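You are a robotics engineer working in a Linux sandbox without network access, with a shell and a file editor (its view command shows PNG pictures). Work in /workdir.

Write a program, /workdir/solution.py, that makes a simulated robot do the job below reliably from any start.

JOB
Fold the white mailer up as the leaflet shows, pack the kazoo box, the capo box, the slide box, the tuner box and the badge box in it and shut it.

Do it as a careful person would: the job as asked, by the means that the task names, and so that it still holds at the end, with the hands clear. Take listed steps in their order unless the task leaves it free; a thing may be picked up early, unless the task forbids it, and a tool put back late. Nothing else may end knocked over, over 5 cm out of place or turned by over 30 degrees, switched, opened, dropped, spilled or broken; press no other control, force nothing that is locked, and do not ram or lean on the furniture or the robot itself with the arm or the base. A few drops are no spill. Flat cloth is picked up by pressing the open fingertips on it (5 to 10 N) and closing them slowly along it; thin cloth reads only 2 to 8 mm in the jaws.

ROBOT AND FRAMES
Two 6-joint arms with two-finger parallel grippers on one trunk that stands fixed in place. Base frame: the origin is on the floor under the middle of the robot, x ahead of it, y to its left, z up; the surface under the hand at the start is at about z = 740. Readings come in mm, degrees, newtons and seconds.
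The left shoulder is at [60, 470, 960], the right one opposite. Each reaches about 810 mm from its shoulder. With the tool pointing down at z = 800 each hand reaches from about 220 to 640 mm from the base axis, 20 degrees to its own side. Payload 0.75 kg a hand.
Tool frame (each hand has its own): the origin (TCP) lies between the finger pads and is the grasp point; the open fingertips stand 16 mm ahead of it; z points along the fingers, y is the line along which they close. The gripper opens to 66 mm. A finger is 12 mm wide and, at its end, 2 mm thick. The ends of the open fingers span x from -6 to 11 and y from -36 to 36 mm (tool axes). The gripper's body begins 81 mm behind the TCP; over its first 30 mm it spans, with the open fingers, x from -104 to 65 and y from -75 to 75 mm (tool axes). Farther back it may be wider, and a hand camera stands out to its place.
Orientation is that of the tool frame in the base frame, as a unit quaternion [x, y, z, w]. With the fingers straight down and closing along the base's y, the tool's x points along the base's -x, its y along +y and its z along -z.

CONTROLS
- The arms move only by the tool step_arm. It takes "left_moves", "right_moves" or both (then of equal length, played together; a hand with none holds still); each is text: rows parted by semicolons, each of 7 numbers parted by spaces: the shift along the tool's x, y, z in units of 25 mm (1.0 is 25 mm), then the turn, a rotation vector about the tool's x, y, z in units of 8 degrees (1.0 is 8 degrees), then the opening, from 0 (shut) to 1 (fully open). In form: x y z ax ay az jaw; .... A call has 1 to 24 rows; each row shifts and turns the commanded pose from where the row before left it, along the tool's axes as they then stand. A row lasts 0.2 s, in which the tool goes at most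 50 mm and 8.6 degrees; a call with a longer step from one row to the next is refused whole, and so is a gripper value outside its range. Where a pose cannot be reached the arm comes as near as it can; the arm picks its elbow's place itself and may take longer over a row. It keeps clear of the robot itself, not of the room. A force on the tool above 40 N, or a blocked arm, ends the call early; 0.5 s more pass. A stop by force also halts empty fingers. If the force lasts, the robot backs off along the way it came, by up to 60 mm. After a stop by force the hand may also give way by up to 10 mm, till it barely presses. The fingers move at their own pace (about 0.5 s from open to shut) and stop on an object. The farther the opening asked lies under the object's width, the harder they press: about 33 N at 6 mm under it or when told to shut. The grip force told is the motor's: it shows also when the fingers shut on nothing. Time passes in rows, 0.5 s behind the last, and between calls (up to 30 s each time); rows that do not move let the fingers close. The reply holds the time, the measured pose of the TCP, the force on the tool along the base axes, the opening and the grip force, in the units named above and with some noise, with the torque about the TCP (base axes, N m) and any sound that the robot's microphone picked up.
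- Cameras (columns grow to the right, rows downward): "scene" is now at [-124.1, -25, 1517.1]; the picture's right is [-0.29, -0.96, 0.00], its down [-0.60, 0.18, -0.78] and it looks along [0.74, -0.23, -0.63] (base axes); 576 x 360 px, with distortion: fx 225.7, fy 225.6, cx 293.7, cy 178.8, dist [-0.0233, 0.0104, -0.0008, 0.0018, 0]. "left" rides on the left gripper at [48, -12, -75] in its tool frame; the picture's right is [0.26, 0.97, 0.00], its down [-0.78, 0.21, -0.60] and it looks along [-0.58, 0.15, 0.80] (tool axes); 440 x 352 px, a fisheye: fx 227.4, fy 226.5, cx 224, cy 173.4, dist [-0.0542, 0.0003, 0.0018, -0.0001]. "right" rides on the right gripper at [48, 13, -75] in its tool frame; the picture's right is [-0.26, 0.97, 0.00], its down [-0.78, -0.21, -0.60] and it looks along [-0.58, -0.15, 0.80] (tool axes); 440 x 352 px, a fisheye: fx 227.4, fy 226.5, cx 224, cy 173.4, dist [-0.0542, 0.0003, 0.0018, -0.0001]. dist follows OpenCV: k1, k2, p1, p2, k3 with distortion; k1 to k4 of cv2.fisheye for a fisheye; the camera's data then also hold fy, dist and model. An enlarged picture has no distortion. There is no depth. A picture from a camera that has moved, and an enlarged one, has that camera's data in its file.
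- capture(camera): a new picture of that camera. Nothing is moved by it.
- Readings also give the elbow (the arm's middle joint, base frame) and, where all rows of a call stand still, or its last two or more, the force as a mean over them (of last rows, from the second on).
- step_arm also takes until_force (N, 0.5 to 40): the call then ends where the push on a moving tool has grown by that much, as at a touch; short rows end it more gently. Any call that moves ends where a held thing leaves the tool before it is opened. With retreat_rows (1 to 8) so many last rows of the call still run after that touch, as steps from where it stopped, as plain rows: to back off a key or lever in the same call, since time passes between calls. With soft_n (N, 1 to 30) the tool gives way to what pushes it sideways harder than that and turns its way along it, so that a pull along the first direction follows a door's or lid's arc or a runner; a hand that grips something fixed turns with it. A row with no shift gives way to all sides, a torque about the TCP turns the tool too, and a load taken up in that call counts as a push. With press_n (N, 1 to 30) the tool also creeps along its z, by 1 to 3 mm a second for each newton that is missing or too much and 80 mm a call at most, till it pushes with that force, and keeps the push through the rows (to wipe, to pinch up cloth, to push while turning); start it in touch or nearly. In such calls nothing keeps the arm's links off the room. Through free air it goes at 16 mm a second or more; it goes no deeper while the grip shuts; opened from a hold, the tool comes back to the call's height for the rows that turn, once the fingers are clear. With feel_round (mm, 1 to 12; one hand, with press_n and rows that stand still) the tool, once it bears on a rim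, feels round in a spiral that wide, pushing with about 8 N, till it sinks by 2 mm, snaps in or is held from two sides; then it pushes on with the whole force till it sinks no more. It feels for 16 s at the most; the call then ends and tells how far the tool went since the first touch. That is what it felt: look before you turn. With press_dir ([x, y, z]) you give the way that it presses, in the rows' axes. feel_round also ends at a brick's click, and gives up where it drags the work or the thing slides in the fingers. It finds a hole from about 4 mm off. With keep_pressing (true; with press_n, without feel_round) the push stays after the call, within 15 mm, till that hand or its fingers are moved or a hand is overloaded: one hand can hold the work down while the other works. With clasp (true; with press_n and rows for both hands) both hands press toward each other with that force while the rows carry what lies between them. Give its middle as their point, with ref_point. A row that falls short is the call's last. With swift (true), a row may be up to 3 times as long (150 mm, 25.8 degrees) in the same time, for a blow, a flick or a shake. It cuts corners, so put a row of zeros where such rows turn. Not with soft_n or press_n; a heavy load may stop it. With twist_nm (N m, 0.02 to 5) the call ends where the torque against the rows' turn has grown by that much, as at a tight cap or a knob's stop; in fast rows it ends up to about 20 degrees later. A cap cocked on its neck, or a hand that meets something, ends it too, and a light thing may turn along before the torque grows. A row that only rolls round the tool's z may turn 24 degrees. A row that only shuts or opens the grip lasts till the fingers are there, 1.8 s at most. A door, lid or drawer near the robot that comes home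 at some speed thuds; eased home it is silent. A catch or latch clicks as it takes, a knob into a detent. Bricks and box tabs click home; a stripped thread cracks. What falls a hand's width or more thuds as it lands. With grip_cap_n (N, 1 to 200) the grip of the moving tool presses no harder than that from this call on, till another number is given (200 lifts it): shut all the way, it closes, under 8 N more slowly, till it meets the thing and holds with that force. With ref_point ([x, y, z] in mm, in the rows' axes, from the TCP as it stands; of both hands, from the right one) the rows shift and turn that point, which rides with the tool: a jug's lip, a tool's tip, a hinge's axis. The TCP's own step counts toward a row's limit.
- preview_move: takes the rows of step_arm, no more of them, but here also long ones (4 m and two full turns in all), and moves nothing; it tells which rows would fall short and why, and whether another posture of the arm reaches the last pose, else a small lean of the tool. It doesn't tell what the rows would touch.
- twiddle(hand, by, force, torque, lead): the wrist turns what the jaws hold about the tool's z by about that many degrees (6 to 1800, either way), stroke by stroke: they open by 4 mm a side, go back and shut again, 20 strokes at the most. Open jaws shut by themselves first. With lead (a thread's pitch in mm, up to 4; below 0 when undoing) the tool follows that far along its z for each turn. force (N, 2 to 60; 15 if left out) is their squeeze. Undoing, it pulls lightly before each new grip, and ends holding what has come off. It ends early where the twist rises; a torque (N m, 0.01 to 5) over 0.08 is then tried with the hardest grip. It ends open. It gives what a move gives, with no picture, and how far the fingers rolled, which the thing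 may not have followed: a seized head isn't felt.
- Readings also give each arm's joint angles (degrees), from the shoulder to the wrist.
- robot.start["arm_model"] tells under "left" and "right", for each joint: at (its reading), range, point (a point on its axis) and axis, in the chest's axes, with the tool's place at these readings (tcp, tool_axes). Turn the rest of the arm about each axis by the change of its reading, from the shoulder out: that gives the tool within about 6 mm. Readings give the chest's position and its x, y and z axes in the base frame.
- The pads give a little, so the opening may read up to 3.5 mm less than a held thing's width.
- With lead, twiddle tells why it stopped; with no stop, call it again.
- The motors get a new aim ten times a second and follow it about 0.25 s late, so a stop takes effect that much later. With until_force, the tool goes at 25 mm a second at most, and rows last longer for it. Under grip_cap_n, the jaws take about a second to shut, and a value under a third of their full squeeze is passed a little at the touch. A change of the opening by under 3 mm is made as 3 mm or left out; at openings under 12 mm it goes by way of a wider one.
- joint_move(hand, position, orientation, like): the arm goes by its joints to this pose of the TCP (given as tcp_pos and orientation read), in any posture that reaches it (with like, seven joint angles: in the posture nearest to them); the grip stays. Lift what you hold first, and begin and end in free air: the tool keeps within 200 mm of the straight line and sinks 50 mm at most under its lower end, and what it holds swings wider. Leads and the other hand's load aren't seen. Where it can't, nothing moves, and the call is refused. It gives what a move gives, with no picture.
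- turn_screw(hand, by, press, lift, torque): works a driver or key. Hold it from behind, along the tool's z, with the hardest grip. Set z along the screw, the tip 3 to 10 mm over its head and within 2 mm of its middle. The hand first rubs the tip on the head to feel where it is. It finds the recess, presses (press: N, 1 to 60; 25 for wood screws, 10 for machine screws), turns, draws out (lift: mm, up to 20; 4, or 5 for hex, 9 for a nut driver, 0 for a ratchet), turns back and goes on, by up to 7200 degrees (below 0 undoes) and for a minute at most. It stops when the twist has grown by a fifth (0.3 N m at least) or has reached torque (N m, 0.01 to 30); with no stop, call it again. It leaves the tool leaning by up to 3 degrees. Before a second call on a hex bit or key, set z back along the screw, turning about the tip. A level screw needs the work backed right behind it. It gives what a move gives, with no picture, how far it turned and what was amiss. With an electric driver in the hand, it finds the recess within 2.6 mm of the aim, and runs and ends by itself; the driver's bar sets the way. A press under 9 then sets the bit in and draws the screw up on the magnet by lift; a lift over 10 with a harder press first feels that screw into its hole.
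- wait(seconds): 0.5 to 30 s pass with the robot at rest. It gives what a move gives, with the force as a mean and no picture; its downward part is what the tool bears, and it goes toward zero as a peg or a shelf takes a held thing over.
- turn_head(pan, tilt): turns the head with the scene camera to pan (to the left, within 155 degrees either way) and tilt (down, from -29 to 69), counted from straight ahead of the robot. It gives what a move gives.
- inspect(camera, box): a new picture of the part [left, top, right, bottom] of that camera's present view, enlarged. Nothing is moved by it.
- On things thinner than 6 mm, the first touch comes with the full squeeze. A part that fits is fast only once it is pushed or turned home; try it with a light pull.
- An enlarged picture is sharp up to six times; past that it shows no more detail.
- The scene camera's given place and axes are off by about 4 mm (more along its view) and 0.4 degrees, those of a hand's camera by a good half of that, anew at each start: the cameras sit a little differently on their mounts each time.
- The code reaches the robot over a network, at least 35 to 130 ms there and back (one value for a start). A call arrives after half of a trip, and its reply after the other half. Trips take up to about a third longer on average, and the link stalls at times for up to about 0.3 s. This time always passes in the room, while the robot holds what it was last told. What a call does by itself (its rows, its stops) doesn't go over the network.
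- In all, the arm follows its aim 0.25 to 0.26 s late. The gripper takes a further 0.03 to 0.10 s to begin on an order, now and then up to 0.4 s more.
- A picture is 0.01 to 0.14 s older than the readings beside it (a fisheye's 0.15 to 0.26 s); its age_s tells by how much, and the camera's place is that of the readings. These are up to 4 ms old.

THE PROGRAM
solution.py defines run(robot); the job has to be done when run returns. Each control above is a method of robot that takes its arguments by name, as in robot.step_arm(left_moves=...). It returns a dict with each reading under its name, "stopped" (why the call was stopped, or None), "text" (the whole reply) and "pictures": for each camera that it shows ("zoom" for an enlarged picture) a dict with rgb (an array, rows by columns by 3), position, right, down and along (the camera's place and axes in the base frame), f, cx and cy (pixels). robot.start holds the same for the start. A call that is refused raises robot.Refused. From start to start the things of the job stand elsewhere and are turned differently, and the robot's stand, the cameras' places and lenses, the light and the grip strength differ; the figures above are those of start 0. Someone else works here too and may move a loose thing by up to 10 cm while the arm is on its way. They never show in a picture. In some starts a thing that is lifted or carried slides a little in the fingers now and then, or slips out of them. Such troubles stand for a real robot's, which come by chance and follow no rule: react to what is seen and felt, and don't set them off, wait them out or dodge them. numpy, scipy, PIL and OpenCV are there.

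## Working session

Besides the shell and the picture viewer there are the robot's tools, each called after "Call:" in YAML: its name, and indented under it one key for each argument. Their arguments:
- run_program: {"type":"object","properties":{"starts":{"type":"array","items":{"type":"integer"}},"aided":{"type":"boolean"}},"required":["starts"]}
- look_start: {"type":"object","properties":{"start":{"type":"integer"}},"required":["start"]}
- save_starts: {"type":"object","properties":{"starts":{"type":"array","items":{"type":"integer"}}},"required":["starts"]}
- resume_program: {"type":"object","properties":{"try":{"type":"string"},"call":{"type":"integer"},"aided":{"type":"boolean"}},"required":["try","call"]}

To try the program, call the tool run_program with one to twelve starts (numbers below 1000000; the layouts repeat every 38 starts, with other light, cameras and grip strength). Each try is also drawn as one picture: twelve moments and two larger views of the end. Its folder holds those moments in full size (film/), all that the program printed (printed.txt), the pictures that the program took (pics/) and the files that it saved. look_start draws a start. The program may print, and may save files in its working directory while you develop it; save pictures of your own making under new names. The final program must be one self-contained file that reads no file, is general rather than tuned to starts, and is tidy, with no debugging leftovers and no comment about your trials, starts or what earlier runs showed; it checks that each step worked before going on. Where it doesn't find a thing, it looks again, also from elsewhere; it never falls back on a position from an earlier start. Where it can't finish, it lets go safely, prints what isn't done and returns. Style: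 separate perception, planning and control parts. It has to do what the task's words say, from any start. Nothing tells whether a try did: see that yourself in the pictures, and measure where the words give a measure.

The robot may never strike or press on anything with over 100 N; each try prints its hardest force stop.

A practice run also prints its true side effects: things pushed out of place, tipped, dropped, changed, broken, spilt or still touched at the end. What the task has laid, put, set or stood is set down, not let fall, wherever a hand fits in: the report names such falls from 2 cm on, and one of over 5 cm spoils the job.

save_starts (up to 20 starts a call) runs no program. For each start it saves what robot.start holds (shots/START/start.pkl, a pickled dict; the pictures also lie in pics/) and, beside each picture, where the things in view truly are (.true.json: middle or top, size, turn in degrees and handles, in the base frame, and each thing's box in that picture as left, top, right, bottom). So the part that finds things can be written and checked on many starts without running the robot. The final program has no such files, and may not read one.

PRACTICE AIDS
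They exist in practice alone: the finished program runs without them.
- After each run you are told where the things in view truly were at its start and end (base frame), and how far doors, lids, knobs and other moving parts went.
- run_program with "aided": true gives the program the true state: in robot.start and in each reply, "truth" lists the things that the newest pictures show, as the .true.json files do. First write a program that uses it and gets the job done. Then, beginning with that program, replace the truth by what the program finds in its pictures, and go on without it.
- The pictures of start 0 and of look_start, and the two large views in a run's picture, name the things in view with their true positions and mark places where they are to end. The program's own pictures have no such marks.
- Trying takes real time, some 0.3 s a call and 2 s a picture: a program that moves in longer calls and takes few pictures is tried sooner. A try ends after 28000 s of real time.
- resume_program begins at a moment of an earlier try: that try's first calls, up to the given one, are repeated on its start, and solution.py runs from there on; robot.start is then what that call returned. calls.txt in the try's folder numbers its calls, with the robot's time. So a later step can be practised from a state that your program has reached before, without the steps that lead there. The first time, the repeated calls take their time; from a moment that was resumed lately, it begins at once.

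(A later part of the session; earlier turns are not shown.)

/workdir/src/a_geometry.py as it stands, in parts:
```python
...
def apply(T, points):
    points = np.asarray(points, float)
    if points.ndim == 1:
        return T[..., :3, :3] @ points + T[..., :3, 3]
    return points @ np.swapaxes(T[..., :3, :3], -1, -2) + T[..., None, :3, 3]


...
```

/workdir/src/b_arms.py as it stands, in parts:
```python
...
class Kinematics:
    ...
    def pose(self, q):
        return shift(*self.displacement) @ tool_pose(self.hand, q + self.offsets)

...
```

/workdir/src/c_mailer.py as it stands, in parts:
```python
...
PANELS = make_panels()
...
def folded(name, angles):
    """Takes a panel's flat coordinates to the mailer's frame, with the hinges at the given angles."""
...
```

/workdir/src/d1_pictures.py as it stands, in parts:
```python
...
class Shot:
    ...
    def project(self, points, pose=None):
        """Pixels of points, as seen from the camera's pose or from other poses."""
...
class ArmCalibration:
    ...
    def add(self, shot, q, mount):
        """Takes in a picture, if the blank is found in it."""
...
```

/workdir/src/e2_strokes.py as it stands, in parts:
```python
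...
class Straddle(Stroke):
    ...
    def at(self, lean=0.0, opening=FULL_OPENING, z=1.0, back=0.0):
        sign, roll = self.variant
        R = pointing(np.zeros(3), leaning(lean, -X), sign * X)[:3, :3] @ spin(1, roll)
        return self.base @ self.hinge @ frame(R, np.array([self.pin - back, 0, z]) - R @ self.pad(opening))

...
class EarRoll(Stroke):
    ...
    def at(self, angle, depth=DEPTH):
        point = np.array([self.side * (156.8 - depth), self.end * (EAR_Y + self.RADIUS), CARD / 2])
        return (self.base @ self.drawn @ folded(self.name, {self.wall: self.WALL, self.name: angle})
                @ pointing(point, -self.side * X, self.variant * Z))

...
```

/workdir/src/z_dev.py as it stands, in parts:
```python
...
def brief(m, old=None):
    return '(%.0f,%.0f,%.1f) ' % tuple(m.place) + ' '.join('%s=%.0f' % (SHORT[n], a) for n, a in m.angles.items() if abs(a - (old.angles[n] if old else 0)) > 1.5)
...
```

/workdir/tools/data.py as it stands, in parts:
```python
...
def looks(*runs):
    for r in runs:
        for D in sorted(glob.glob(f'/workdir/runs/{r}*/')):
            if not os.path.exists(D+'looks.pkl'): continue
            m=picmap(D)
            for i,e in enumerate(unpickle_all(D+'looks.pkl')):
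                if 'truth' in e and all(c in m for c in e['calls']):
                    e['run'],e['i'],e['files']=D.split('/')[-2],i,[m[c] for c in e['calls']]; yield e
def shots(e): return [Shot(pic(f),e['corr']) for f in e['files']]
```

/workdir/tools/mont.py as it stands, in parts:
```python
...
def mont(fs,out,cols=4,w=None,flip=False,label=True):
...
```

```bash
cd /workdir; cat src/z_dev.py src/zz_exp.py tools/data.py tools/t14.py tools/t15.py tools/S.py tools/ed.py tools/build.py
```

```text
import pickle, os, time, copy, traceback
np.set_printoptions(suppress=True, linewidth=200, precision=1)
DEV = {'n': 0, 'truth': {}, 'when': {}, 'log': [], 'offset': None, 'verbose': 1, 'use_truth': True, 'stop': None}
_call = Rig.call
def _counted(self, name, **k):
    DEV['n'] += 1
    r = _call(self, name, **k)
    for p in (r.get('pictures') or {}).values(): p['call'] = DEV['n']
    for t in r.get('truth') or []:
        DEV['truth'][t['name']] = t; DEV['when'][t['name']] = DEV['n']
    if r.get('stopped') and 'left the tool' not in r['stopped'] or 'out of reach' in r.get('text', ''):
        say('STOP call', DEV['n'], (r.get('stopped') or [l for l in r['text'].split('\n') if 'out of reach' in l][0])[:110])
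    if r.get('heard'): note('heard', DEV['n'], r['heard'])
    return r
Rig.call = _counted
def note(*a):
    with open('notes.txt', 'a') as f: print(*a, file=f)
def say(*a):
    print(*a); note(*a)

def picklable():
    import sys, types
    m = types.ModuleType('<run_path>'); m.__dict__.update(globals()); sys.modules['<run_path>'] = m

def truth_name(n):
    n = n.replace('near', 'right').replace('far', 'left')
    return 'white mailer ' + {'right wall': 'right side', 'left wall': 'left side', 'flap': 'lid flap'}.get(n, n.replace('wing', 'lid wing'))
HINGES = [n for n in PANELS if n != 'base']
CEN = {n: np.r_[(np.min(PANELS[n].outline, 0) + np.max(PANELS[n].outline, 0)) / 2, 1.5] for n in HINGES}
def true_mailer(w, since):
    T = DEV['truth']; fresh = lambda n: DEV['when'].get(n, -1) > since
    for n in HINGES:
        if not fresh(truth_name(n)) and (n in w.doubt.former or truth_name(n) not in T):
            w.zoom([apply(w.mailer.pose @ folded(n, w.mailer.angles), CEN[n])], 0)
    A = {n: T.get(truth_name(n), {}).get('now', 0.) for n in HINGES}; m = T['white mailer']; place = np.array([*m['centre'][:2], m['yaw'] % 360])
    ns = [n for n in HINGES if fresh(truth_name(n)) and n not in ('inner wall',)]
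    if len(ns) > 2 and not m['tilt']:
        P = np.array([apply(folded(n, A), CEN[n])[:2] for n in ns] + [[0, 0]]); Q = np.array([T[truth_name(n)]['centre'][:2] for n in ns] + [place[:2]])
        p, q = P - P.mean(0), Q - Q.mean(0); y = atand((p[:, 0] * q[:, 1] - p[:, 1] * q[:, 0]).sum(), (p * q).sum())
        place[2] += np.clip(wrap(y - place[2]), -.5, .5)
    return Mailer(place, A), m['tilt'], [n for n in HINGES if not fresh(truth_name(n))]
SHORT = {n: ''.join(k[0] for k in n.split()) + ('g' if 'wing' in n else '') for n in HINGES}; SHORT['front wall'] = 'FW'; SHORT['flap'] = 'fl'
def brief(m, old=None):
    return '(%.0f,%.0f,%.1f) ' % tuple(m.place) + ' '.join('%s=%.0f' % (SHORT[n], a) for n, a in m.angles.items() if abs(a - (old.angles[n] if old else 0)) > 1.5)
_look = getattr(Workshop, 'look', None); _shots = Workshop.mailer_shots
def _logged_shots(w, *a, **k):
    s = _shots(w, *a, **k); DEV['shots'] = s; return s
Workshop.mailer_shots = _logged_shots
def dev_look(w):
    since = DEV['n']; e = dict(expected=copy.deepcopy(w.mailer), doubt=copy.deepcopy(w.doubt), corr=w.correction, arms={h: (a.kinematics, w.rig.joints(h), w.rig.opening(h)) for h, a in w.rig.arms.items()})
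    doubt = w.doubt
    if _look and not DEV['use_truth'] == 'only': _look(w); e['seen'] = copy.deepcopy(w.mailer)
    else: w.mailer_shots()
    e['calls'] = [s.picture['call'] for s in DEV['shots']]; old = DEV.get('last'); msg = ''
    if DEV['truth']:
        w.doubt = doubt; m, tilt, stale = true_mailer(w, since); w.doubt = Doubt()
        if DEV['offset'] is None: DEV['offset'] = lying(DEV['first']) @ inverse(lying(m.place)) if norm((DEV['first'] - m.place)[:2]) < 15 else np.eye(4)
        m.place = place_of(DEV['offset'] @ m.pose); e.update(truth=m, tilt=tilt, stale=stale, items={i.name: DEV['truth'].get(i.name) for i in ITEMS})
        if 'seen' in e:
            d = {SHORT[n]: round(w.mailer.angles[n] - m.angles[n]) for n in HINGES if abs(w.mailer.angles[n] - m.angles[n]) > 4 and n not in stale}
            msg = 'ERR %s %s' % (w.mailer.place - m.place, d)
        if DEV['use_truth']: w.mailer = copy.deepcopy(m)
        msg += ' tilt %d' % tilt if tilt else ''
    note('  look', e['calls'][0], brief(e.get('truth', w.mailer), old), msg); DEV['last'] = copy.deepcopy(e.get('truth', w.mailer))
    with open('looks.pkl', 'ab') as f: pickle.dump(e, f)
Workshop.look = dev_look
_locate = getattr(Workshop, 'locate', None)
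def dev_locate(w, item):
    e = dict(item=item.name, expected=copy.deepcopy(w.boxes.get(item.name)), mailer=copy.deepcopy(w.mailer), corr=w.correction, since=DEV['n'], boxes=copy.deepcopy(w.boxes), arms={h: (a.kinematics, w.rig.joints(h), w.rig.opening(h)) for h, a in w.rig.arms.items()})
    msg = ''
    if _locate: e['seen'] = copy.deepcopy(_locate(w, item))
    elif item.name in w.boxes: w.zoom(w.boxes[item.name].skin(), 25)
    else: w.zoom(np.c_[np.argwhere(w.survey.board)[::7] * CELL + [MAP_X[0], MAP_Y[0]], np.full(len(np.argwhere(w.survey.board)[::7]), TABLE)])
    e['until'] = DEV['n']; t = DEV['truth'].get(item.name)
    if t:
        if DEV['when'][item.name] <= e['since'] and DEV['use_truth']: w.zoom([t['centre']], 60); t = DEV['truth'][item.name]
        lo, hi = t['foot_top_z']; size = np.array(item.size, float)
        if abs(hi - lo - size[1]) < abs(hi - lo - size[2]) - 1 and t['tilt'] > 45: size = size[[0, 2, 1]]
        b = Box(item, (DEV['offset'] if DEV['offset'] is not None else np.eye(4)) @ lying([*t['centre'][:2], t['yaw']], lo), size); e['truth'] = b
        if 'seen' in e: msg = 'ERR %.1f' % b.distance_from(e['seen'])
        if DEV['use_truth']: w.boxes[item.name] = b
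        msg += ' tilt %d' % t['tilt'] if t['tilt'] else ''
    b = w.boxes[item.name]; note('  box', e['since'] + 1, item.name, place_of(b.pose), b.pose[2, 3], msg)
    with open('boxes.pkl', 'ab') as f: pickle.dump(e, f)
    return b
Workshop.locate = dev_locate
_pick = Packer.pick_up
def dev_pick(w, box, t):
    note('  pick', box.item.name, t.hand, 'lean %.0f' % np.degrees(np.arccos(-t.grasp[2, 2])), 'to', place_of(t.goal), 'tray' if t.into_tray else 'relay'); _pick(w, box, t)
Packer.pick_up = dev_pick
_around = Workshop.look_around
def dev_around(w):
    _around(w); DEV['first'] = w.mailer.place.copy()
Workshop.look_around = dev_around

def logged(cls, name):
    f = getattr(cls, name)
    def g(w, *a, **k):
        n = DEV['n']; r = f(w, *a, **k); return r
    def h(w, *a, **k):
        note(name, *[x for x in a if isinstance(x, str)], *[x.place for x in a if isinstance(x, Move)], '@%d' % DEV['n'], 't=%.0f' % w.rig.reply['t']); return f(w, *a, **k)
    setattr(cls, name, h)
for _n in ('move_mailer', 'fold', 'fold_ear', 'roll_front_wall', 'tuck_in', 'latch', 'raise_back_wall', 'pack_next', 'lift_lid', 'close_lid', 'tuck_flap', 'press_lid', 'reopen_lid', 'let_go'): logged(Job, _n)
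_touch = Rig.touch_down
def dev_touch(rig, h, f, at):
    n = DEV['n']; r = _touch(rig, h, f, at); note('  touch rise %.1f push %.0f reads %.0f in %d' % (*r, rig.reply[h + '_contact_force'][2], DEV['n'] - n)); return r
Rig.touch_down = dev_touch
_level = Folding.level
def dev_level(w, *a):
    r = _level(w, *a); note('  level', r); return r
Folding.level = dev_level
_cal = Workshop.calibrate
def dev_cal(w, h):
    c = _cal(w, h); note('calibrated', h, w.rig.arms[h].kinematics.offsets, '@%d' % DEV['n']); return c
Workshop.calibrate = dev_cal

_take = Job.take_step
def dev_take(w, steps):
    state = {k: v for k, v in w.__dict__.items() if k not in ('rig', 'room', 'planner', 'survey', 'scene')}
    if not os.path.exists('fixed.pkl'): pickle.dump((w.survey, w.scene), open('fixed.pkl', 'wb'))
    with open('ck.pkl', 'ab') as f: pickle.dump((DEV['n'], state, w.rig.arms, w.rig.clicks, {k: DEV.get(k) for k in ('truth', 'when', 'offset', 'first')}), f)
    if DEV['stop'] and steps[0] == DEV['stop']: raise GiveUp('dev stop')
    try: _take(w, steps)
    except Setback as e: note('SETBACK', e); raise
Job.take_step = dev_take
def unpickle_all(path):
    out = []
    with open(path, 'rb') as f:
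        while f.peek(1): out.append(pickle.load(f))
    return out
def resumed(*pairs):
    def prepare(w):
        when = lambda folder, call: [float(l.split()[1]) for l in open(f'/workdir/runs/{folder}/calls.txt') if l.split()[0] == str(call)][0]
        folder, call = min(zip(pairs[::2], pairs[1::2]), key=lambda p: abs(when(*p) - w.rig.reply['t'])); note('resumed', folder, call)
        n, state, arms, clicks, dev = [c for c in unpickle_all(f'/workdir/runs/{folder}/ck.pkl') if c[0] == call][-1]
        w.__dict__.update(state); w.rig.arms = arms; w.rig.clicks = clicks; DEV.update(dev); DEV['n'] = n
        w.survey, w.scene = pickle.load(open(f'/workdir/runs/{folder}/fixed.pkl', 'rb'))
    Job.prepare = prepare
_run = run
def run(robot):
    picklable(); t = time.process_time()
    try: _run(robot)
    except Exception: say(traceback.format_exc()[-900:])
    note('end', DEV['n'], 'cpu %.0f' % (time.process_time() - t))
def trace(method, hinge, rows=24, truth=()):
    """log the right hand's state after every step_arm inside a method"""
    f = getattr(Job, method)
    def g(w, *a, **k):
        call = Rig.call; Rig.ROWS_PER_CALL = rows
        def c(rig, name, **kw):
            r = call(rig, name, **kw)
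            if name == 'step_arm':
                F = w.mailer.pose @ hinge_frame(hinge or a[0]); P = inverse(F) @ rig.pose(RIGHT); d = rig.opening(RIGHT)
                t = sorted([apply(P, fingertip(s, d))[[0, 2]] for s in (1, -1)], key=lambda p: -p[0]); x = ''
                if truth and t[0][1] < 45:
                    call(rig, 'capture', camera='right'); T = DEV['truth']; x = ' '.join('%.0f' % T[truth_name(n)]['now'] for n in truth) + ' tilt %.0f' % T['white mailer']['tilt']
                if t[0][1] < 45: note('    %d lean %.1f in %s out %s d %.1f g %.0f F %s %s' % (DEV['n'], atand(-P[0, 2], -P[2, 2]), t[0], t[1], d, r['right_finger_force'], np.round(F[:3, :3].T @ r['right_contact_force']), x))
            return r
        Rig.call = c
        try: return f(w, *a, **k)
        finally: Rig.call = call; Rig.ROWS_PER_CALL = 24
    setattr(Job, method, g)
def only(rounds):
    Job.MOST_ROUNDS = rounds
def film(method, names, skip=0, rows=24):
    """a scene zoom and the true angles after every longer step_arm inside a method"""
    f = getattr(Job, method)
    def g(w, *a, **k):
        call = Rig.call; n = [0]; Rig.ROWS_PER_CALL = rows
        def c(rig, name, **kw):
            r = call(rig, name, **kw)
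            if name == 'step_arm' and max(str(v).count(';') for v in kw.values()) > 0:
                n[0] += 1
                if n[0] > skip:
                    Rig.call = call; w.zoom(apply(w.mailer.pose, grid((-130, 130), (-150, 200), (0, 200))), 0); Rig.call = c; T = DEV['truth']; m = T['white mailer']
                    I = inverse(w.mailer.pose)
                    note('   ', DEV['n'], 'at', np.round(m['centre'][:2]), 'yaw %.0f tilt %.0f' % (m['yaw'] % 360, m['tilt']), ' '.join('%s=%.0f' % (SHORT[n], T[truth_name(n)]['now']) for n in names if DEV['when'].get(truth_name(n)) == DEV['n']),
                         *['%s %s F%s' % (h[0], np.round(apply(I @ rig.pose(h), TIP)), np.round(I[:3, :3] @ r[h + '_contact_force'])) for h in SIDE])
            return r
        Rig.call = c
        try: return f(w, *a, **k)
        finally: Rig.call = call; Rig.ROWS_PER_CALL = 24
    setattr(Job, method, g)
def spoil_closing():
    f = Job.tuck_flap; n = [0]
    def g(w, push, tuck):
        n[0] += 1
        if n[0] == 1: raise Setback('dev')
        if n[0] > 2: return f(w, push, tuck)
        w.rig.line(LEFT, tuck.point(-150, 50), tuck.point(-150, 112)); w.rig.line(RIGHT, push.astride(72), push.astride(86), step=2.5); w.rig.line(LEFT, tuck.point(-105, 112))
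    Job.tuck_flap = g
from S import *
def looks(*runs):
    for r in runs:
        for D in sorted(glob.glob(f'/workdir/runs/{r}*/')):
            if not os.path.exists(D+'looks.pkl'): continue
            m=picmap(D)
            for i,e in enumerate(unpickle_all(D+'looks.pkl')):
                if 'truth' in e and all(c in m for c in e['calls']):
                    e['run'],e['i'],e['files']=D.split('/')[-2],i,[m[c] for c in e['calls']]; yield e
def shots(e): return [Shot(pic(f),e['corr']) for f in e['files']]
from S import *
D=glob.glob(f'/workdir/runs/{sys.argv[1]}*')[0]+'/'; L=unpickle_all(D+'looks.pkl'); print(len(L))
for i,e in enumerate(L):
    if i%int(sys.argv[2])==0: print(i,e['calls'],brief(e['truth']),list(e['doubt'].former),e['doubt'].slack)
from data import *
import matplotlib; matplotlib.use('Agg'); import matplotlib.pyplot as P
runs=['072_start0','072_start6','072_start11','072_start21','063_start7','069_start24']
f,ax=P.subplots(2,6,figsize=(18,7))
for j,r in enumerate(runs):
    I,O,W=[],[],[]
    for e in list(looks(r))[:80:4]:
        for s in shots(e):
            m=np.zeros(s.rgb.shape[:2],np.uint8); t=e['truth']
            for n,p in PANELS.items(): cv2.fillPoly(m,[s.project(apply(t.pose@folded(n,t.angles),np.c_[p.outline,np.full(len(p.outline),1.5)])).round().astype('i4')],1)
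            im=cv2.GaussianBlur(s.rgb,(0,0),1); i=im[ndimage.binary_erosion(m,iterations=6)]; I.append(i[::60]); O.append(im[~ndimage.binary_dilation(m,iterations=6)][::60]); W.append(np.percentile(i,80,axis=0))
    W=np.array(W); w=np.median(W,0); print(r,w,W[:,1].round()[:14])
    for A,c in ((O,'r'),(I,'b')):
        t=np.vstack(A)/w+.02; ax[0,j].plot(np.log(t[:,0]/t[:,2]),t.min(1),c+',',alpha=.4); ax[1,j].plot(np.log(t[:,1]/t[:,0]),t.min(1),c+',',alpha=.4)
    for a in ax[:,j]: a.set_xlim(-.4,.6); a.set_ylim(0,1.1); a.grid(alpha=.3)
P.tight_layout(); P.savefig('/workdir/view/a.png',dpi=80)
"""from S import *: everything in src, plus helpers"""
import sys,glob,os,pickle,json,time
for _f in sorted(glob.glob('/workdir/src/*.py')): exec(compile(open(_f).read(),_f,'exec'),globals())
from mont import mont
np.set_printoptions(suppress=True,linewidth=200,precision=1)
def start(s):
    d=pickle.load(open(f'/workdir/shots/{s}/start.pkl','rb')); T={}
    for c in ('left','right','scene'):
        for t in json.load(open(f'/workdir/shots/{s}/pics/000_{c}.true.json'))['things']: T[t['name']]=t
    return d,T
def pic(f):
    p=json.load(open(f[:-3]+'json')); p['rgb']=cv2.imread(f)[...,::-1].copy(); return p
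def dots(im,uv,c=(0,0,255),k=1):
    for u in np.reshape(uv,(-1,2)):
        if np.isfinite(u).all() and abs(u).max()<1e4: cv2.circle(im,(int(round(((u[0]+.5)*k-.5)*8)),int(round(((u[1]+.5)*k-.5)*8))),5,c,-1,cv2.LINE_AA,3)
def show_survey(shot,place,sv,label):
    im=(255*(top_view(shot)/255)**.7).astype('u1')[...,::-1].copy()
    for m,c in ((sv.table,(255,255,0)),(sv.clutter,(0,0,255)),(sv.board,(255,0,0)),(map_mask(apply(lying(place),np.c_[BLANK_OUTLINE,np.zeros(len(BLANK_OUTLINE))])),(255,0,255))):
        im[m&~ndimage.binary_erosion(m)]=c
    f=apply(lying(sv.leaflet),LEAFLET_FACE); o=shot.pose[:3,3]; f=o+(f-o)*((740-o[2])/(f[:,2:]-o[2]))
    cv2.polylines(im,[map_cells(f)[:,::-1].astype('i4')],True,(0,255,255))
    im=im[230:20:-1,335:15:-1].copy(); cv2.putText(im,str(label),(5,20),0,.6,(255,255,0),2); return im
sys.modules['<run_path>']=sys.modules[__name__]
def picmap(D):
    calls=[int(l.split()[0]) for l in open(D+'calls.txt') if l.split()[-1] in('capture','inspect')]; fs=sorted(glob.glob(D+'pics/*.png'),key=lambda f:int(os.path.basename(f).split('_')[0]))
    fs=[f for f in fs if not os.path.basename(f).startswith('000')]; return dict(zip(calls[::-1],fs[::-1]))
def layout(s):
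    o=pickle.load(open('/workdir/tools/sv.pkl','rb'))[s]; return o['place'].copy(),Survey(o['table'],o['clutter'],o['board'],o['leaflet']),o
def sub(p,*pairs):
    p='/workdir/src/'+p.removesuffix('.py')+'.py'; s=open(p).read()
    for a,b in zip(pairs[::2],pairs[1::2]):
        assert s.count(a)==1,(p,a,s.count(a)); s=s.replace(a,b)
    open(p,'w').write(s)
def between(p,a,b,new):
    """replaces from the start of a up to (not including) b; b=None: to the end"""
    p='/workdir/src/'+p.removesuffix('.py')+'.py'; s=open(p).read(); assert s.count(a)==1,(p,a,s.count(a)); i=s.index(a); j=len(s) if b is None else s.index(b,i+1)
    open(p,'w').write(s[:i]+new+s[j:])
"""python3 tools/build.py [dev header lines...]: joins src/*.py into solution.py"""
import sys,glob,os
def source(dev=False):
    fs=[f for f in sorted(glob.glob('/workdir/src/*.py')) if dev or not os.path.basename(f).startswith('z')]
    return '\n\n\n'.join(open(f).read().strip('\n') for f in fs)+'\n'
if __name__=='__main__':
    dev=len(sys.argv)>1
    open('/workdir/solution.py','w').write(source(dev)+''.join('\n'+a for a in sys.argv[1:])+('\n' if dev else ''))
```

```bash
cd /workdir; sed -n 1,75p src/e3_stations.py; grep -n "^class Crease" -A22 src/e2_strokes.py; grep -n "^CREASES" -A10 src/e2_strokes.py; cat tools/mont.py; ls runs | tail -40
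```

```text
# ======================================================================================================
# Planning: where the mailer has to lie for each step
# ======================================================================================================

@dataclass
class Crease:
    """How a panel is folded by straddling its hinge."""
    panel: str
    length: float
    enough: float           # rest angle to reach
    overbend: float         # angle to which it is pushed for that
    squeeze: float          # N on the edge while lifting
    first_lean: float = 33
    lean: float = 52
    widest_pin: float = 14

    def gain(self, angle):
        """By how much a stroke raises the rest angle."""
        return np.interp(angle, [0, 20, 45, self.enough + 5], [13, 16, 20, 2])


CREASES = {crease.panel: crease for crease in (
    [Crease(f'{side} wall', SIDE_LENGTH, 70, 155, 12.5) for side in SIDES]
    + [Crease(f'{side} wing', WING_LENGTH, 86, 172, 7.5) for side in SIDES]
    + [Crease('flap', FLAP_LENGTH, 66, 140, 11), Crease('wall top', 56, 18, 0, 7.5, 45, 45, 5.5)])}
EAR_FOLDED, EAR_SQUARE, BACK_WALL_CREASED, LID_STUCK, LID_SHUT, FLAP_TUCKED = 60, 86, 18, 70, 86, 70
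SLIDES = (0, 45, 90)
FOOTING = np.array([(-85, -75, 0), (85, -75, 0), (-60, 110, 0), (60, 110, 0.0)])


def roll_strokes(angles, slide):
    grip = WallGrip('near', 55, min(angles['near wall'] - 3, 75), [np.eye(4), shift(y=-slide)], 92)
    grip.variants = [(1, 25)]
    return [grip, FrontRoll(angles['wall top'] + angles['inner wall'], slide), TuckIn(slide)]


@dataclass
class Task:
    """What a step asks of the mailer's place."""
    ways: list              # alternatives, each a list of strokes
    footing: np.ndarray = field(default_factory=lambda: FOOTING)    # points that need the table under them

    def way_merits(self, arms, room, places):
        poses = lying(places)
        return np.array([np.min([stroke.merits(arms, room, poses).max(1) for stroke in way], 0) - 0.5 * i
                         for i, way in enumerate(self.ways)])

    def leeway(self, arms, room, places, angles):
        """The leeway of hands and card at each place."""
        leeway = np.minimum(card_leeway(room, places, angles), room.inset(apply(lying(places), self.footing)).min(1) / 2)
        hopeful = leeway > -5
        leeway[~hopeful] = -50
        if hopeful.any():
            leeway[hopeful] = np.minimum(leeway[hopeful], self.way_merits(arms, room, places[hopeful]).max(0))
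        return leeway


def card_leeway(room, places, angles):
    rims = shell(angles, rims_only=True)
    return in_batches(lambda some: room.clearance(apply(lying(some), rims)).min(1), places) / 2


def folding_task(name, angles):
    crease, now = CREASES[name], angles[name]
    stages = [now] + [angle for angle in (30, 55, 74) if now + 5 < angle < crease.enough + 4]
    fingers = grid([-crease.length - 8 if now < Straddle.FLAT else 0, 40], (-10, 10), [0])
    return Task([[Straddle(crease, angle) for angle in stages]], np.vstack([FOOTING, apply(hinge_frame(name), fingers)]))


def task_for(step, angles):
    if step in CREASES:
        return folding_task(step, angles)
    if step.endswith('ear'):
        return Task([[EarRoll(*step.split()[:2], angles)]])
    if step == 'front wall':
import cv2,sys,numpy as np,os
def mont(fs,out,cols=4,w=None,flip=False,label=True):
    ims=[cv2.imread(f) if isinstance(f,str) else f for f in fs]
    if w: ims=[cv2.resize(i,(w,int(i.shape[0]*w/i.shape[1])),interpolation=cv2.INTER_AREA if w<i.shape[1] else cv2.INTER_CUBIC) for i in ims]
    if flip: ims=[i[::-1,::-1].copy() for i in ims]
    H=max(i.shape[0] for i in ims);W=max(i.shape[1] for i in ims)
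    ims=[cv2.copyMakeBorder(i,0,H-i.shape[0],0,W-i.shape[1],0) for i in ims]
    if label:
        for i,f in zip(ims,fs):
            if isinstance(f,str): cv2.putText(i,os.path.basename(f)[:-4],(4,14),0,0.5,(0,255,255),1)
    while len(ims)%cols: ims.append(ims[0]*0)
    cv2.imwrite(out,np.vstack([np.hstack(ims[i:i+cols]) for i in range(0,len(ims),cols)]))
if __name__=='__main__':
    mont(sys.argv[4:],sys.argv[1],int(sys.argv[2]),int(sys.argv[3]) or None)
053_start24
054_start24
055_start24
056_start24
057_start24
058_start24
059_start24
060_start11
060_start21
060_start24
060_start6
061_start24
062_start21
062_start24
062_start6
063_start0
063_start21
063_start24
063_start7
064_start7
065_start7
066_start7
067_start7
068_start7
069_start24
070_start24
071_start24
072_start0
072_start11
072_start21
072_start6
073_start0
074_start0
075_start11
076_start6
077_start6
078_start11
079_start11
080_start0
081_start11
```

```bash
cd /workdir/tools; cat > t15.py <<'E'
from data import *
runs=['072_start0','072_start6','072_start11','072_start21','063_start7','069_start24']
out=np.zeros((520,300*6,3),np.uint8)
for j,r in enumerate(runs):
    I,O,W=[],[],[]
    for e in list(looks(r))[:80:4]:
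        for s in shots(e):
            m=np.zeros(s.rgb.shape[:2],np.uint8); t=e['truth']
            for n,p in PANELS.items(): cv2.fillPoly(m,[s.project(apply(t.pose@folded(n,t.angles),np.c_[p.outline,np.full(len(p.outline),1.5)])).round().astype('i4')],1)
            im=cv2.GaussianBlur(s.rgb,(0,0),1); i=im[ndimage.binary_erosion(m,iterations=6)]; I.append(i[::60]); O.append(im[~ndimage.binary_dilation(m,iterations=6)][::60]); W.append(np.percentile(i,80,axis=0))
    if not W: continue
    W=np.array(W); w=np.median(W,0); print(r,w,W[:,1].round()[:14])
    for A,c in ((O,2),(I,1)):
        t=np.vstack(A)/w+.02
        for k,x in enumerate((np.log(t[:,0]/t[:,2]),np.log(t[:,1]/t[:,0]))):
            u=np.clip((x+.4)*300,0,299).astype(int)+300*j; v=np.clip(259-t.min(1)*230,0,259).astype(int)+260*k
            h=np.zeros(out.shape[:2]); np.add.at(h,(v,u),1); out[...,c]=np.maximum(out[...,c],np.clip(h*110,0,255))
for j in range(6):
    out[:,300*j+120,0]=255; out[:,300*j]=120
    for k in (0,1):
        for l in (.25,.5,.75,1): out[int(259-l*230)+260*k,:,0]=255
cv2.imwrite('/workdir/view/a.png',out)
E
python3 t15.py
```

```text
072_start0 [230.6 226.6 210.5] [232. 234. 230. 233. 228. 232. 227. 232. 231. 235. 228. 232. 225. 230.]
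072_start6 [220.9 210.  188.5] [206. 209. 199. 207. 191. 199. 211. 214. 211. 214. 208. 213. 211. 214.]
072_start11 [254.4 246.  233.5] [252. 254. 250. 248. 250. 251. 251. 252. 252. 252. 246. 250. 244. 247.]
072_start21 [254.5 236.5 215.7] [239. 241. 229. 236. 241. 245. 238. 244. 242. 246. 235. 243. 240. 245.]
063_start7 [251.3 248.2 244.2] [249. 249. 247. 248. 247. 248. 249. 248. 247. 248. 247. 248.]
069_start24 [196.2 184.2 163.1] [199. 206. 204. 210. 203. 210. 198. 202. 190. 202. 206. 208. 204. 206.]
```

View /workdir/view/a.png

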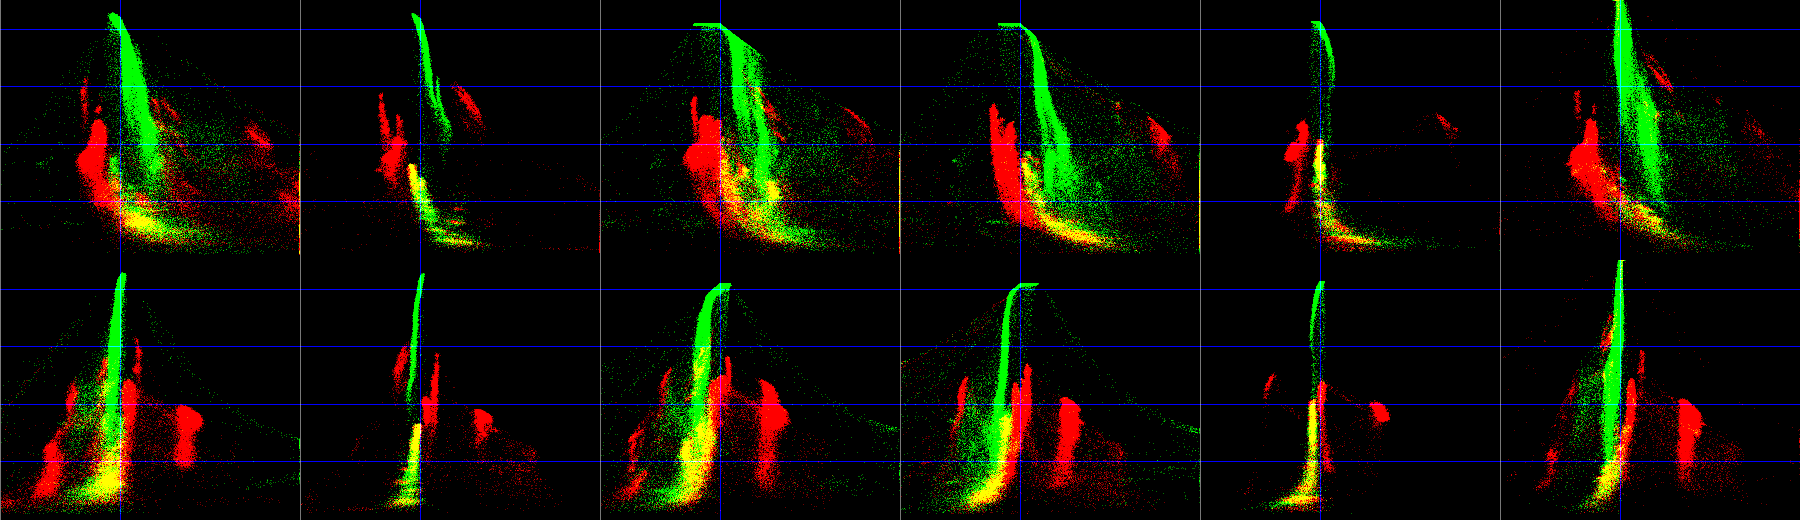

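```bash
cd /workdir/tools; sed -n 75,110p ../src/e3_stations.py; cat > t16.py <<'E'
from data import *
fs=[]
for r,ix in (('072_start0',(3,22,40,60,66)),('072_start21',(15,36,50,58)),('072_start11',(30,52,70))):
    L=list(looks(r)); print(r,len(L))
    for i in ix: fs.append(L[i]['files'][0 if i%3 else 1]); print(i,brief(L[i]['truth']))
mont(fs,'/workdir/view/b.png',3)
E
python3 t16.py
```

```text
    if step == 'front wall':
        return Task([roll_strokes(angles, slide) for slide in SLIDES])
    if step == 'latch':
        return Task([[TuckIn()]])
    if step == 'back wall':
        return Task([[Clamp(), LidLift(angles)] + [EarFlatten(side, 70) for side in SIDES]])
    return Task([[Packing()] if step == 'packing' else [LidPush(), FlapTuck()]])


# The steps in their order, with the angles at which each leaves the card.
AGENDA = {
    'near wall': {'near wall': 75}, 'far wall': {'far wall': 75},
    'far front ear': {'far front ear': 75}, 'far back ear': {'far back ear': 75},
    'near front ear': {'near front ear': 75}, 'near back ear': {'near back ear': 75},
    'wall top': {'wall top': 22},
    'front wall': {'front wall': 90, 'wall top': 72, 'inner wall': 108, 'near wall': 89, 'far wall': 89,
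                   'near front ear': 90, 'far front ear': 90},
    'latch': {'wall top': 80, 'inner wall': 100},
    'far wing': {'far wing': 90}, 'near wing': {'near wing': 90}, 'flap': {'flap': 70},
    'back wall': {'back wall': 30, 'flap': 66, 'near back ear': 90, 'far back ear': 90},
    'packing': {},
    'lid': {'back wall': 89, 'lid': 92, 'flap': 88}}
LID_PARTS = ('far wing', 'near wing', 'flap')
# Steps of one stage may be taken in any order.
STAGE = {step: stage for step in AGENDA for stage in ('near wall', 'far wall', 'ear', 'wing') if step.endswith(stage)}
STAGE['far wall'] = 'near wall'


@dataclass
class Move:
    worth: float
    leeway: float
    place: np.ndarray
    stroke: Stroke


072_start0 124
3 (528,-364,195.3) 
22 (437,-270,176.8) nw=72 nfe=73 fw=80 fbe=75
40 (467,-179,190.0) FW=90 wt=81 iw=98 nw=89 nfe=90 nbe=62 fw=89 ffe=90 fbe=74
60 (473,-161,177.2) FW=90 wt=81 iw=98 fl=75 nw=89 nwg=90 nfe=90 nbe=62 fw=89 fwg=88 ffe=90 fbe=74
66 (483,-178,184.0) FW=90 wt=81 iw=98 bw=30 fl=70 nw=89 nwg=90 nfe=90 nbe=89 fw=89 fwg=88 ffe=90 fbe=88
072_start21 113
15 (455,-341,183.5) nw=73 fw=76
36 (409,-218,182.5) FW=90 wt=80 iw=99 nw=89 nwg=7 nfe=90 nbe=76 fw=89 ffe=90 fbe=76
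50 (369,-299,189.2) FW=90 wt=80 iw=99 nw=89 nwg=95 nfe=90 nbe=76 fw=89 fwg=89 ffe=90 fbe=76
58 (408,-210,184.0) FW=90 wt=80 iw=99 fl=73 nw=89 nwg=95 nfe=90 nbe=75 fw=89 fwg=89 ffe=90 fbe=76
072_start11 114
30 (454,-352,201.2) wt=17 nw=78 nfe=73 nbe=67 fw=76 ffe=77 fbe=74
52 (448,-133,181.6) FW=90 wt=80 iw=100 nw=89 nwg=93 nfe=90 nbe=66 fw=89 fwg=88 ffe=90 fbe=74
70 (465,-139,190.4) FW=90 wt=80 iw=99 bw=30 fl=66 nw=89 nwg=93 nfe=90 nbe=88 fw=89 fwg=88 ffe=90 fbe=89
```

View /workdir/view/b.png

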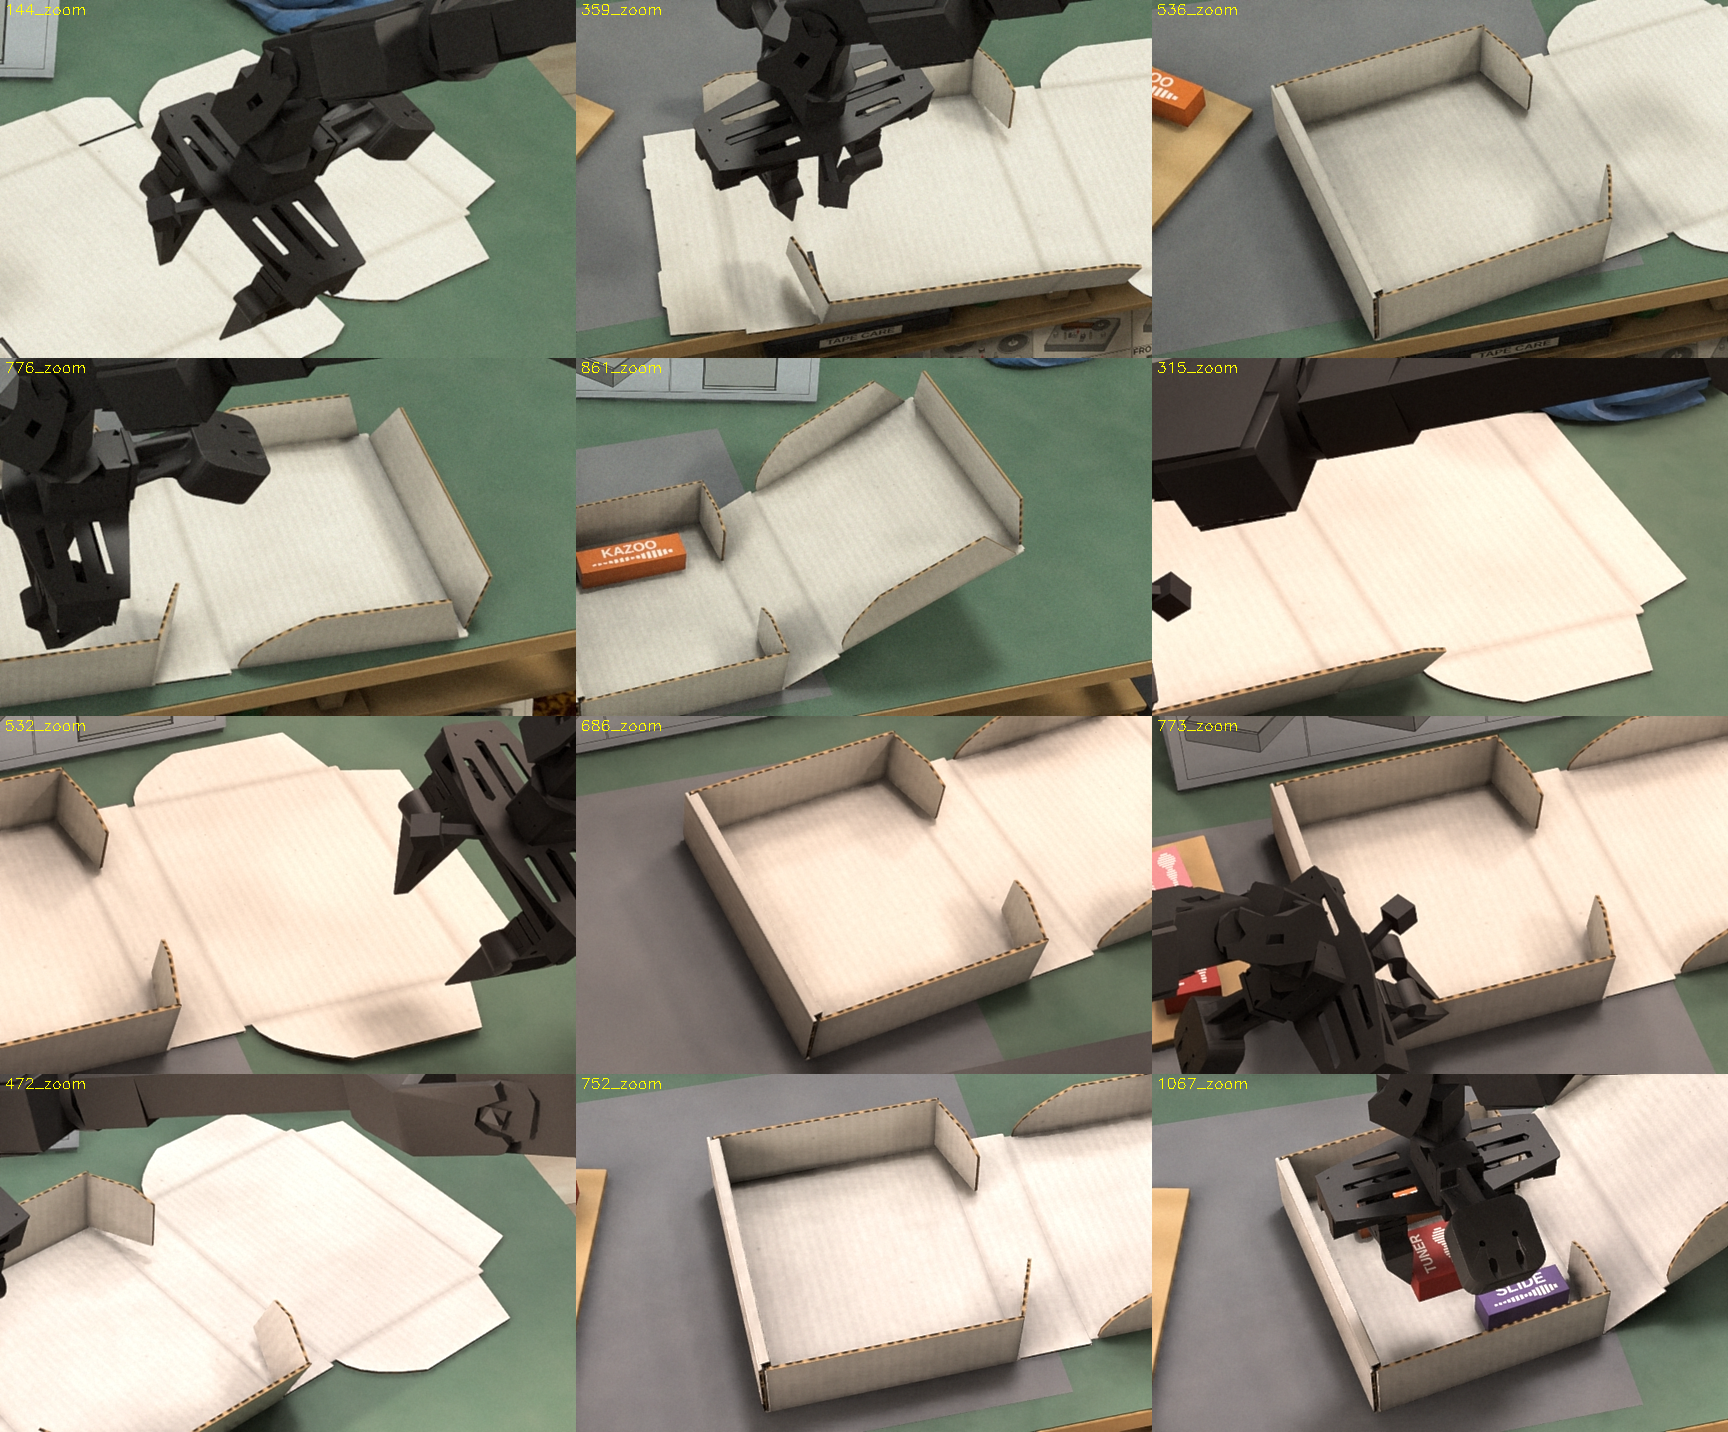

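```bash
cd /workdir; grep -n "def spheres" -B32 -A22 src/b_arms.py | sed -n 1,75p; grep -n "def joints" -A6 src/f_control.py; grep -n "def picture" -A8 src/f_control.py; grep -n "PARKED" src/e1_room.py src/f_control.py
```

```text
91-    elbow, wrist, _ = links(hand, q)
92-    spheres = np.vstack([finger_spheres(opening), HAND_SPHERES])
93-    forearm = wrist[..., None, :] + (elbow - wrist)[..., None, :] * FOREARM_SPHERES[:, None]
94-    centres = np.concatenate([apply(tool_pose(hand, q), spheres[:, :3]), forearm], -2)
95-    return centres, np.r_[spheres[:, 3], [40] * len(FOREARM_SPHERES)]
96-
97-
98-def pointing(point, along, closing, part=TIP):
99-    """The tool pose that puts a part of the hand at a point, with given finger and closing directions."""
100-    along = unit(along)
101-    closing = unit(closing - along * np.dot(closing, along))
102-    R = np.stack([np.cross(closing, along), closing, along], 1)
103-    return frame(R, point - R @ part)
104-
105-
106-def fingertip(side, opening):
107-    return TIP + Y * side * (opening / 2 + 0.5)
108-
109-
110-@dataclass
111-class Kinematics:
112-    """One arm's map between joint readings and where its tool really is."""
113-    hand: str
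114-    offsets: np.ndarray = field(default_factory=lambda: np.zeros(6))
115-    displacement: np.ndarray = field(default_factory=lambda: np.zeros(3))
116-
117-    def pose(self, q):
118-        return shift(*self.displacement) @ tool_pose(self.hand, q + self.offsets)
119-
120-    def joints(self, T):
121-        return joint_angles(self.hand, shift(*-self.displacement) @ T) - self.offsets
122-
123:    def spheres(self, q, opening):
124-        centres, radii = arm_spheres(self.hand, q + self.offsets, opening)
125-        return centres + self.displacement, radii
126-
127-
128-def read_pose(reply, hand):
129-    return frame(Rotation.from_quat(reply[hand + '_orientation']).as_matrix(), reply[hand + '_tcp_pos'])
130-
131-
132-def read_joints(reply, hand):
133-    """The joint readings, sharpened with the finer digits of the pose reading."""
134-    q = np.delete(np.array(reply[hand + '_joint angles'], float), 2)
135-    read, model = read_pose(reply, hand), tool_pose(hand, q)
136-    origins, axes = joint_axes(hand, q)
137-    rates = np.vstack([np.radians(np.cross(axes, model[:3, 3] - origins).T) / 0.25, axes.T / 0.06, np.eye(6) / 0.05])
138-    gaps = np.r_[(read - model)[:3, 3] / 0.25, turn_vector(read @ inverse(model)) / 0.06, np.zeros(6)]
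139-    return q + np.linalg.lstsq(rates, gaps, rcond=None)[0]
64:    def joints(self, hand):
65-        return read_joints(self.reply, hand)
66-
67-    def pose(self, hand):
68-        return self.arms[hand].kinematics.pose(self.joints(hand))
69-
70-    def goal(self, hand):
59:    def picture(self, camera, box=None):
60-        if box is None:
61-            return self.call('capture', camera=camera)['pictures'][camera]
62-        return self.call('inspect', camera=camera, box=[int(v) for v in box])['pictures']['zoom']
63-
64-    def joints(self, hand):
65-        return read_joints(self.reply, hand)
66-
67-    def pose(self, hand):
src/e1_room.py:6:PARKED = {hand: pointing(np.array([285, -540 * side, 1045.0]), -Z, Y) for hand, side in SIDE.items()}
src/e1_room.py:87:    routes += [raised(start, up) + [arm.joints(PARKED[arm.hand])] + raised(goal, up) for up in (0, 80, 170)]
```

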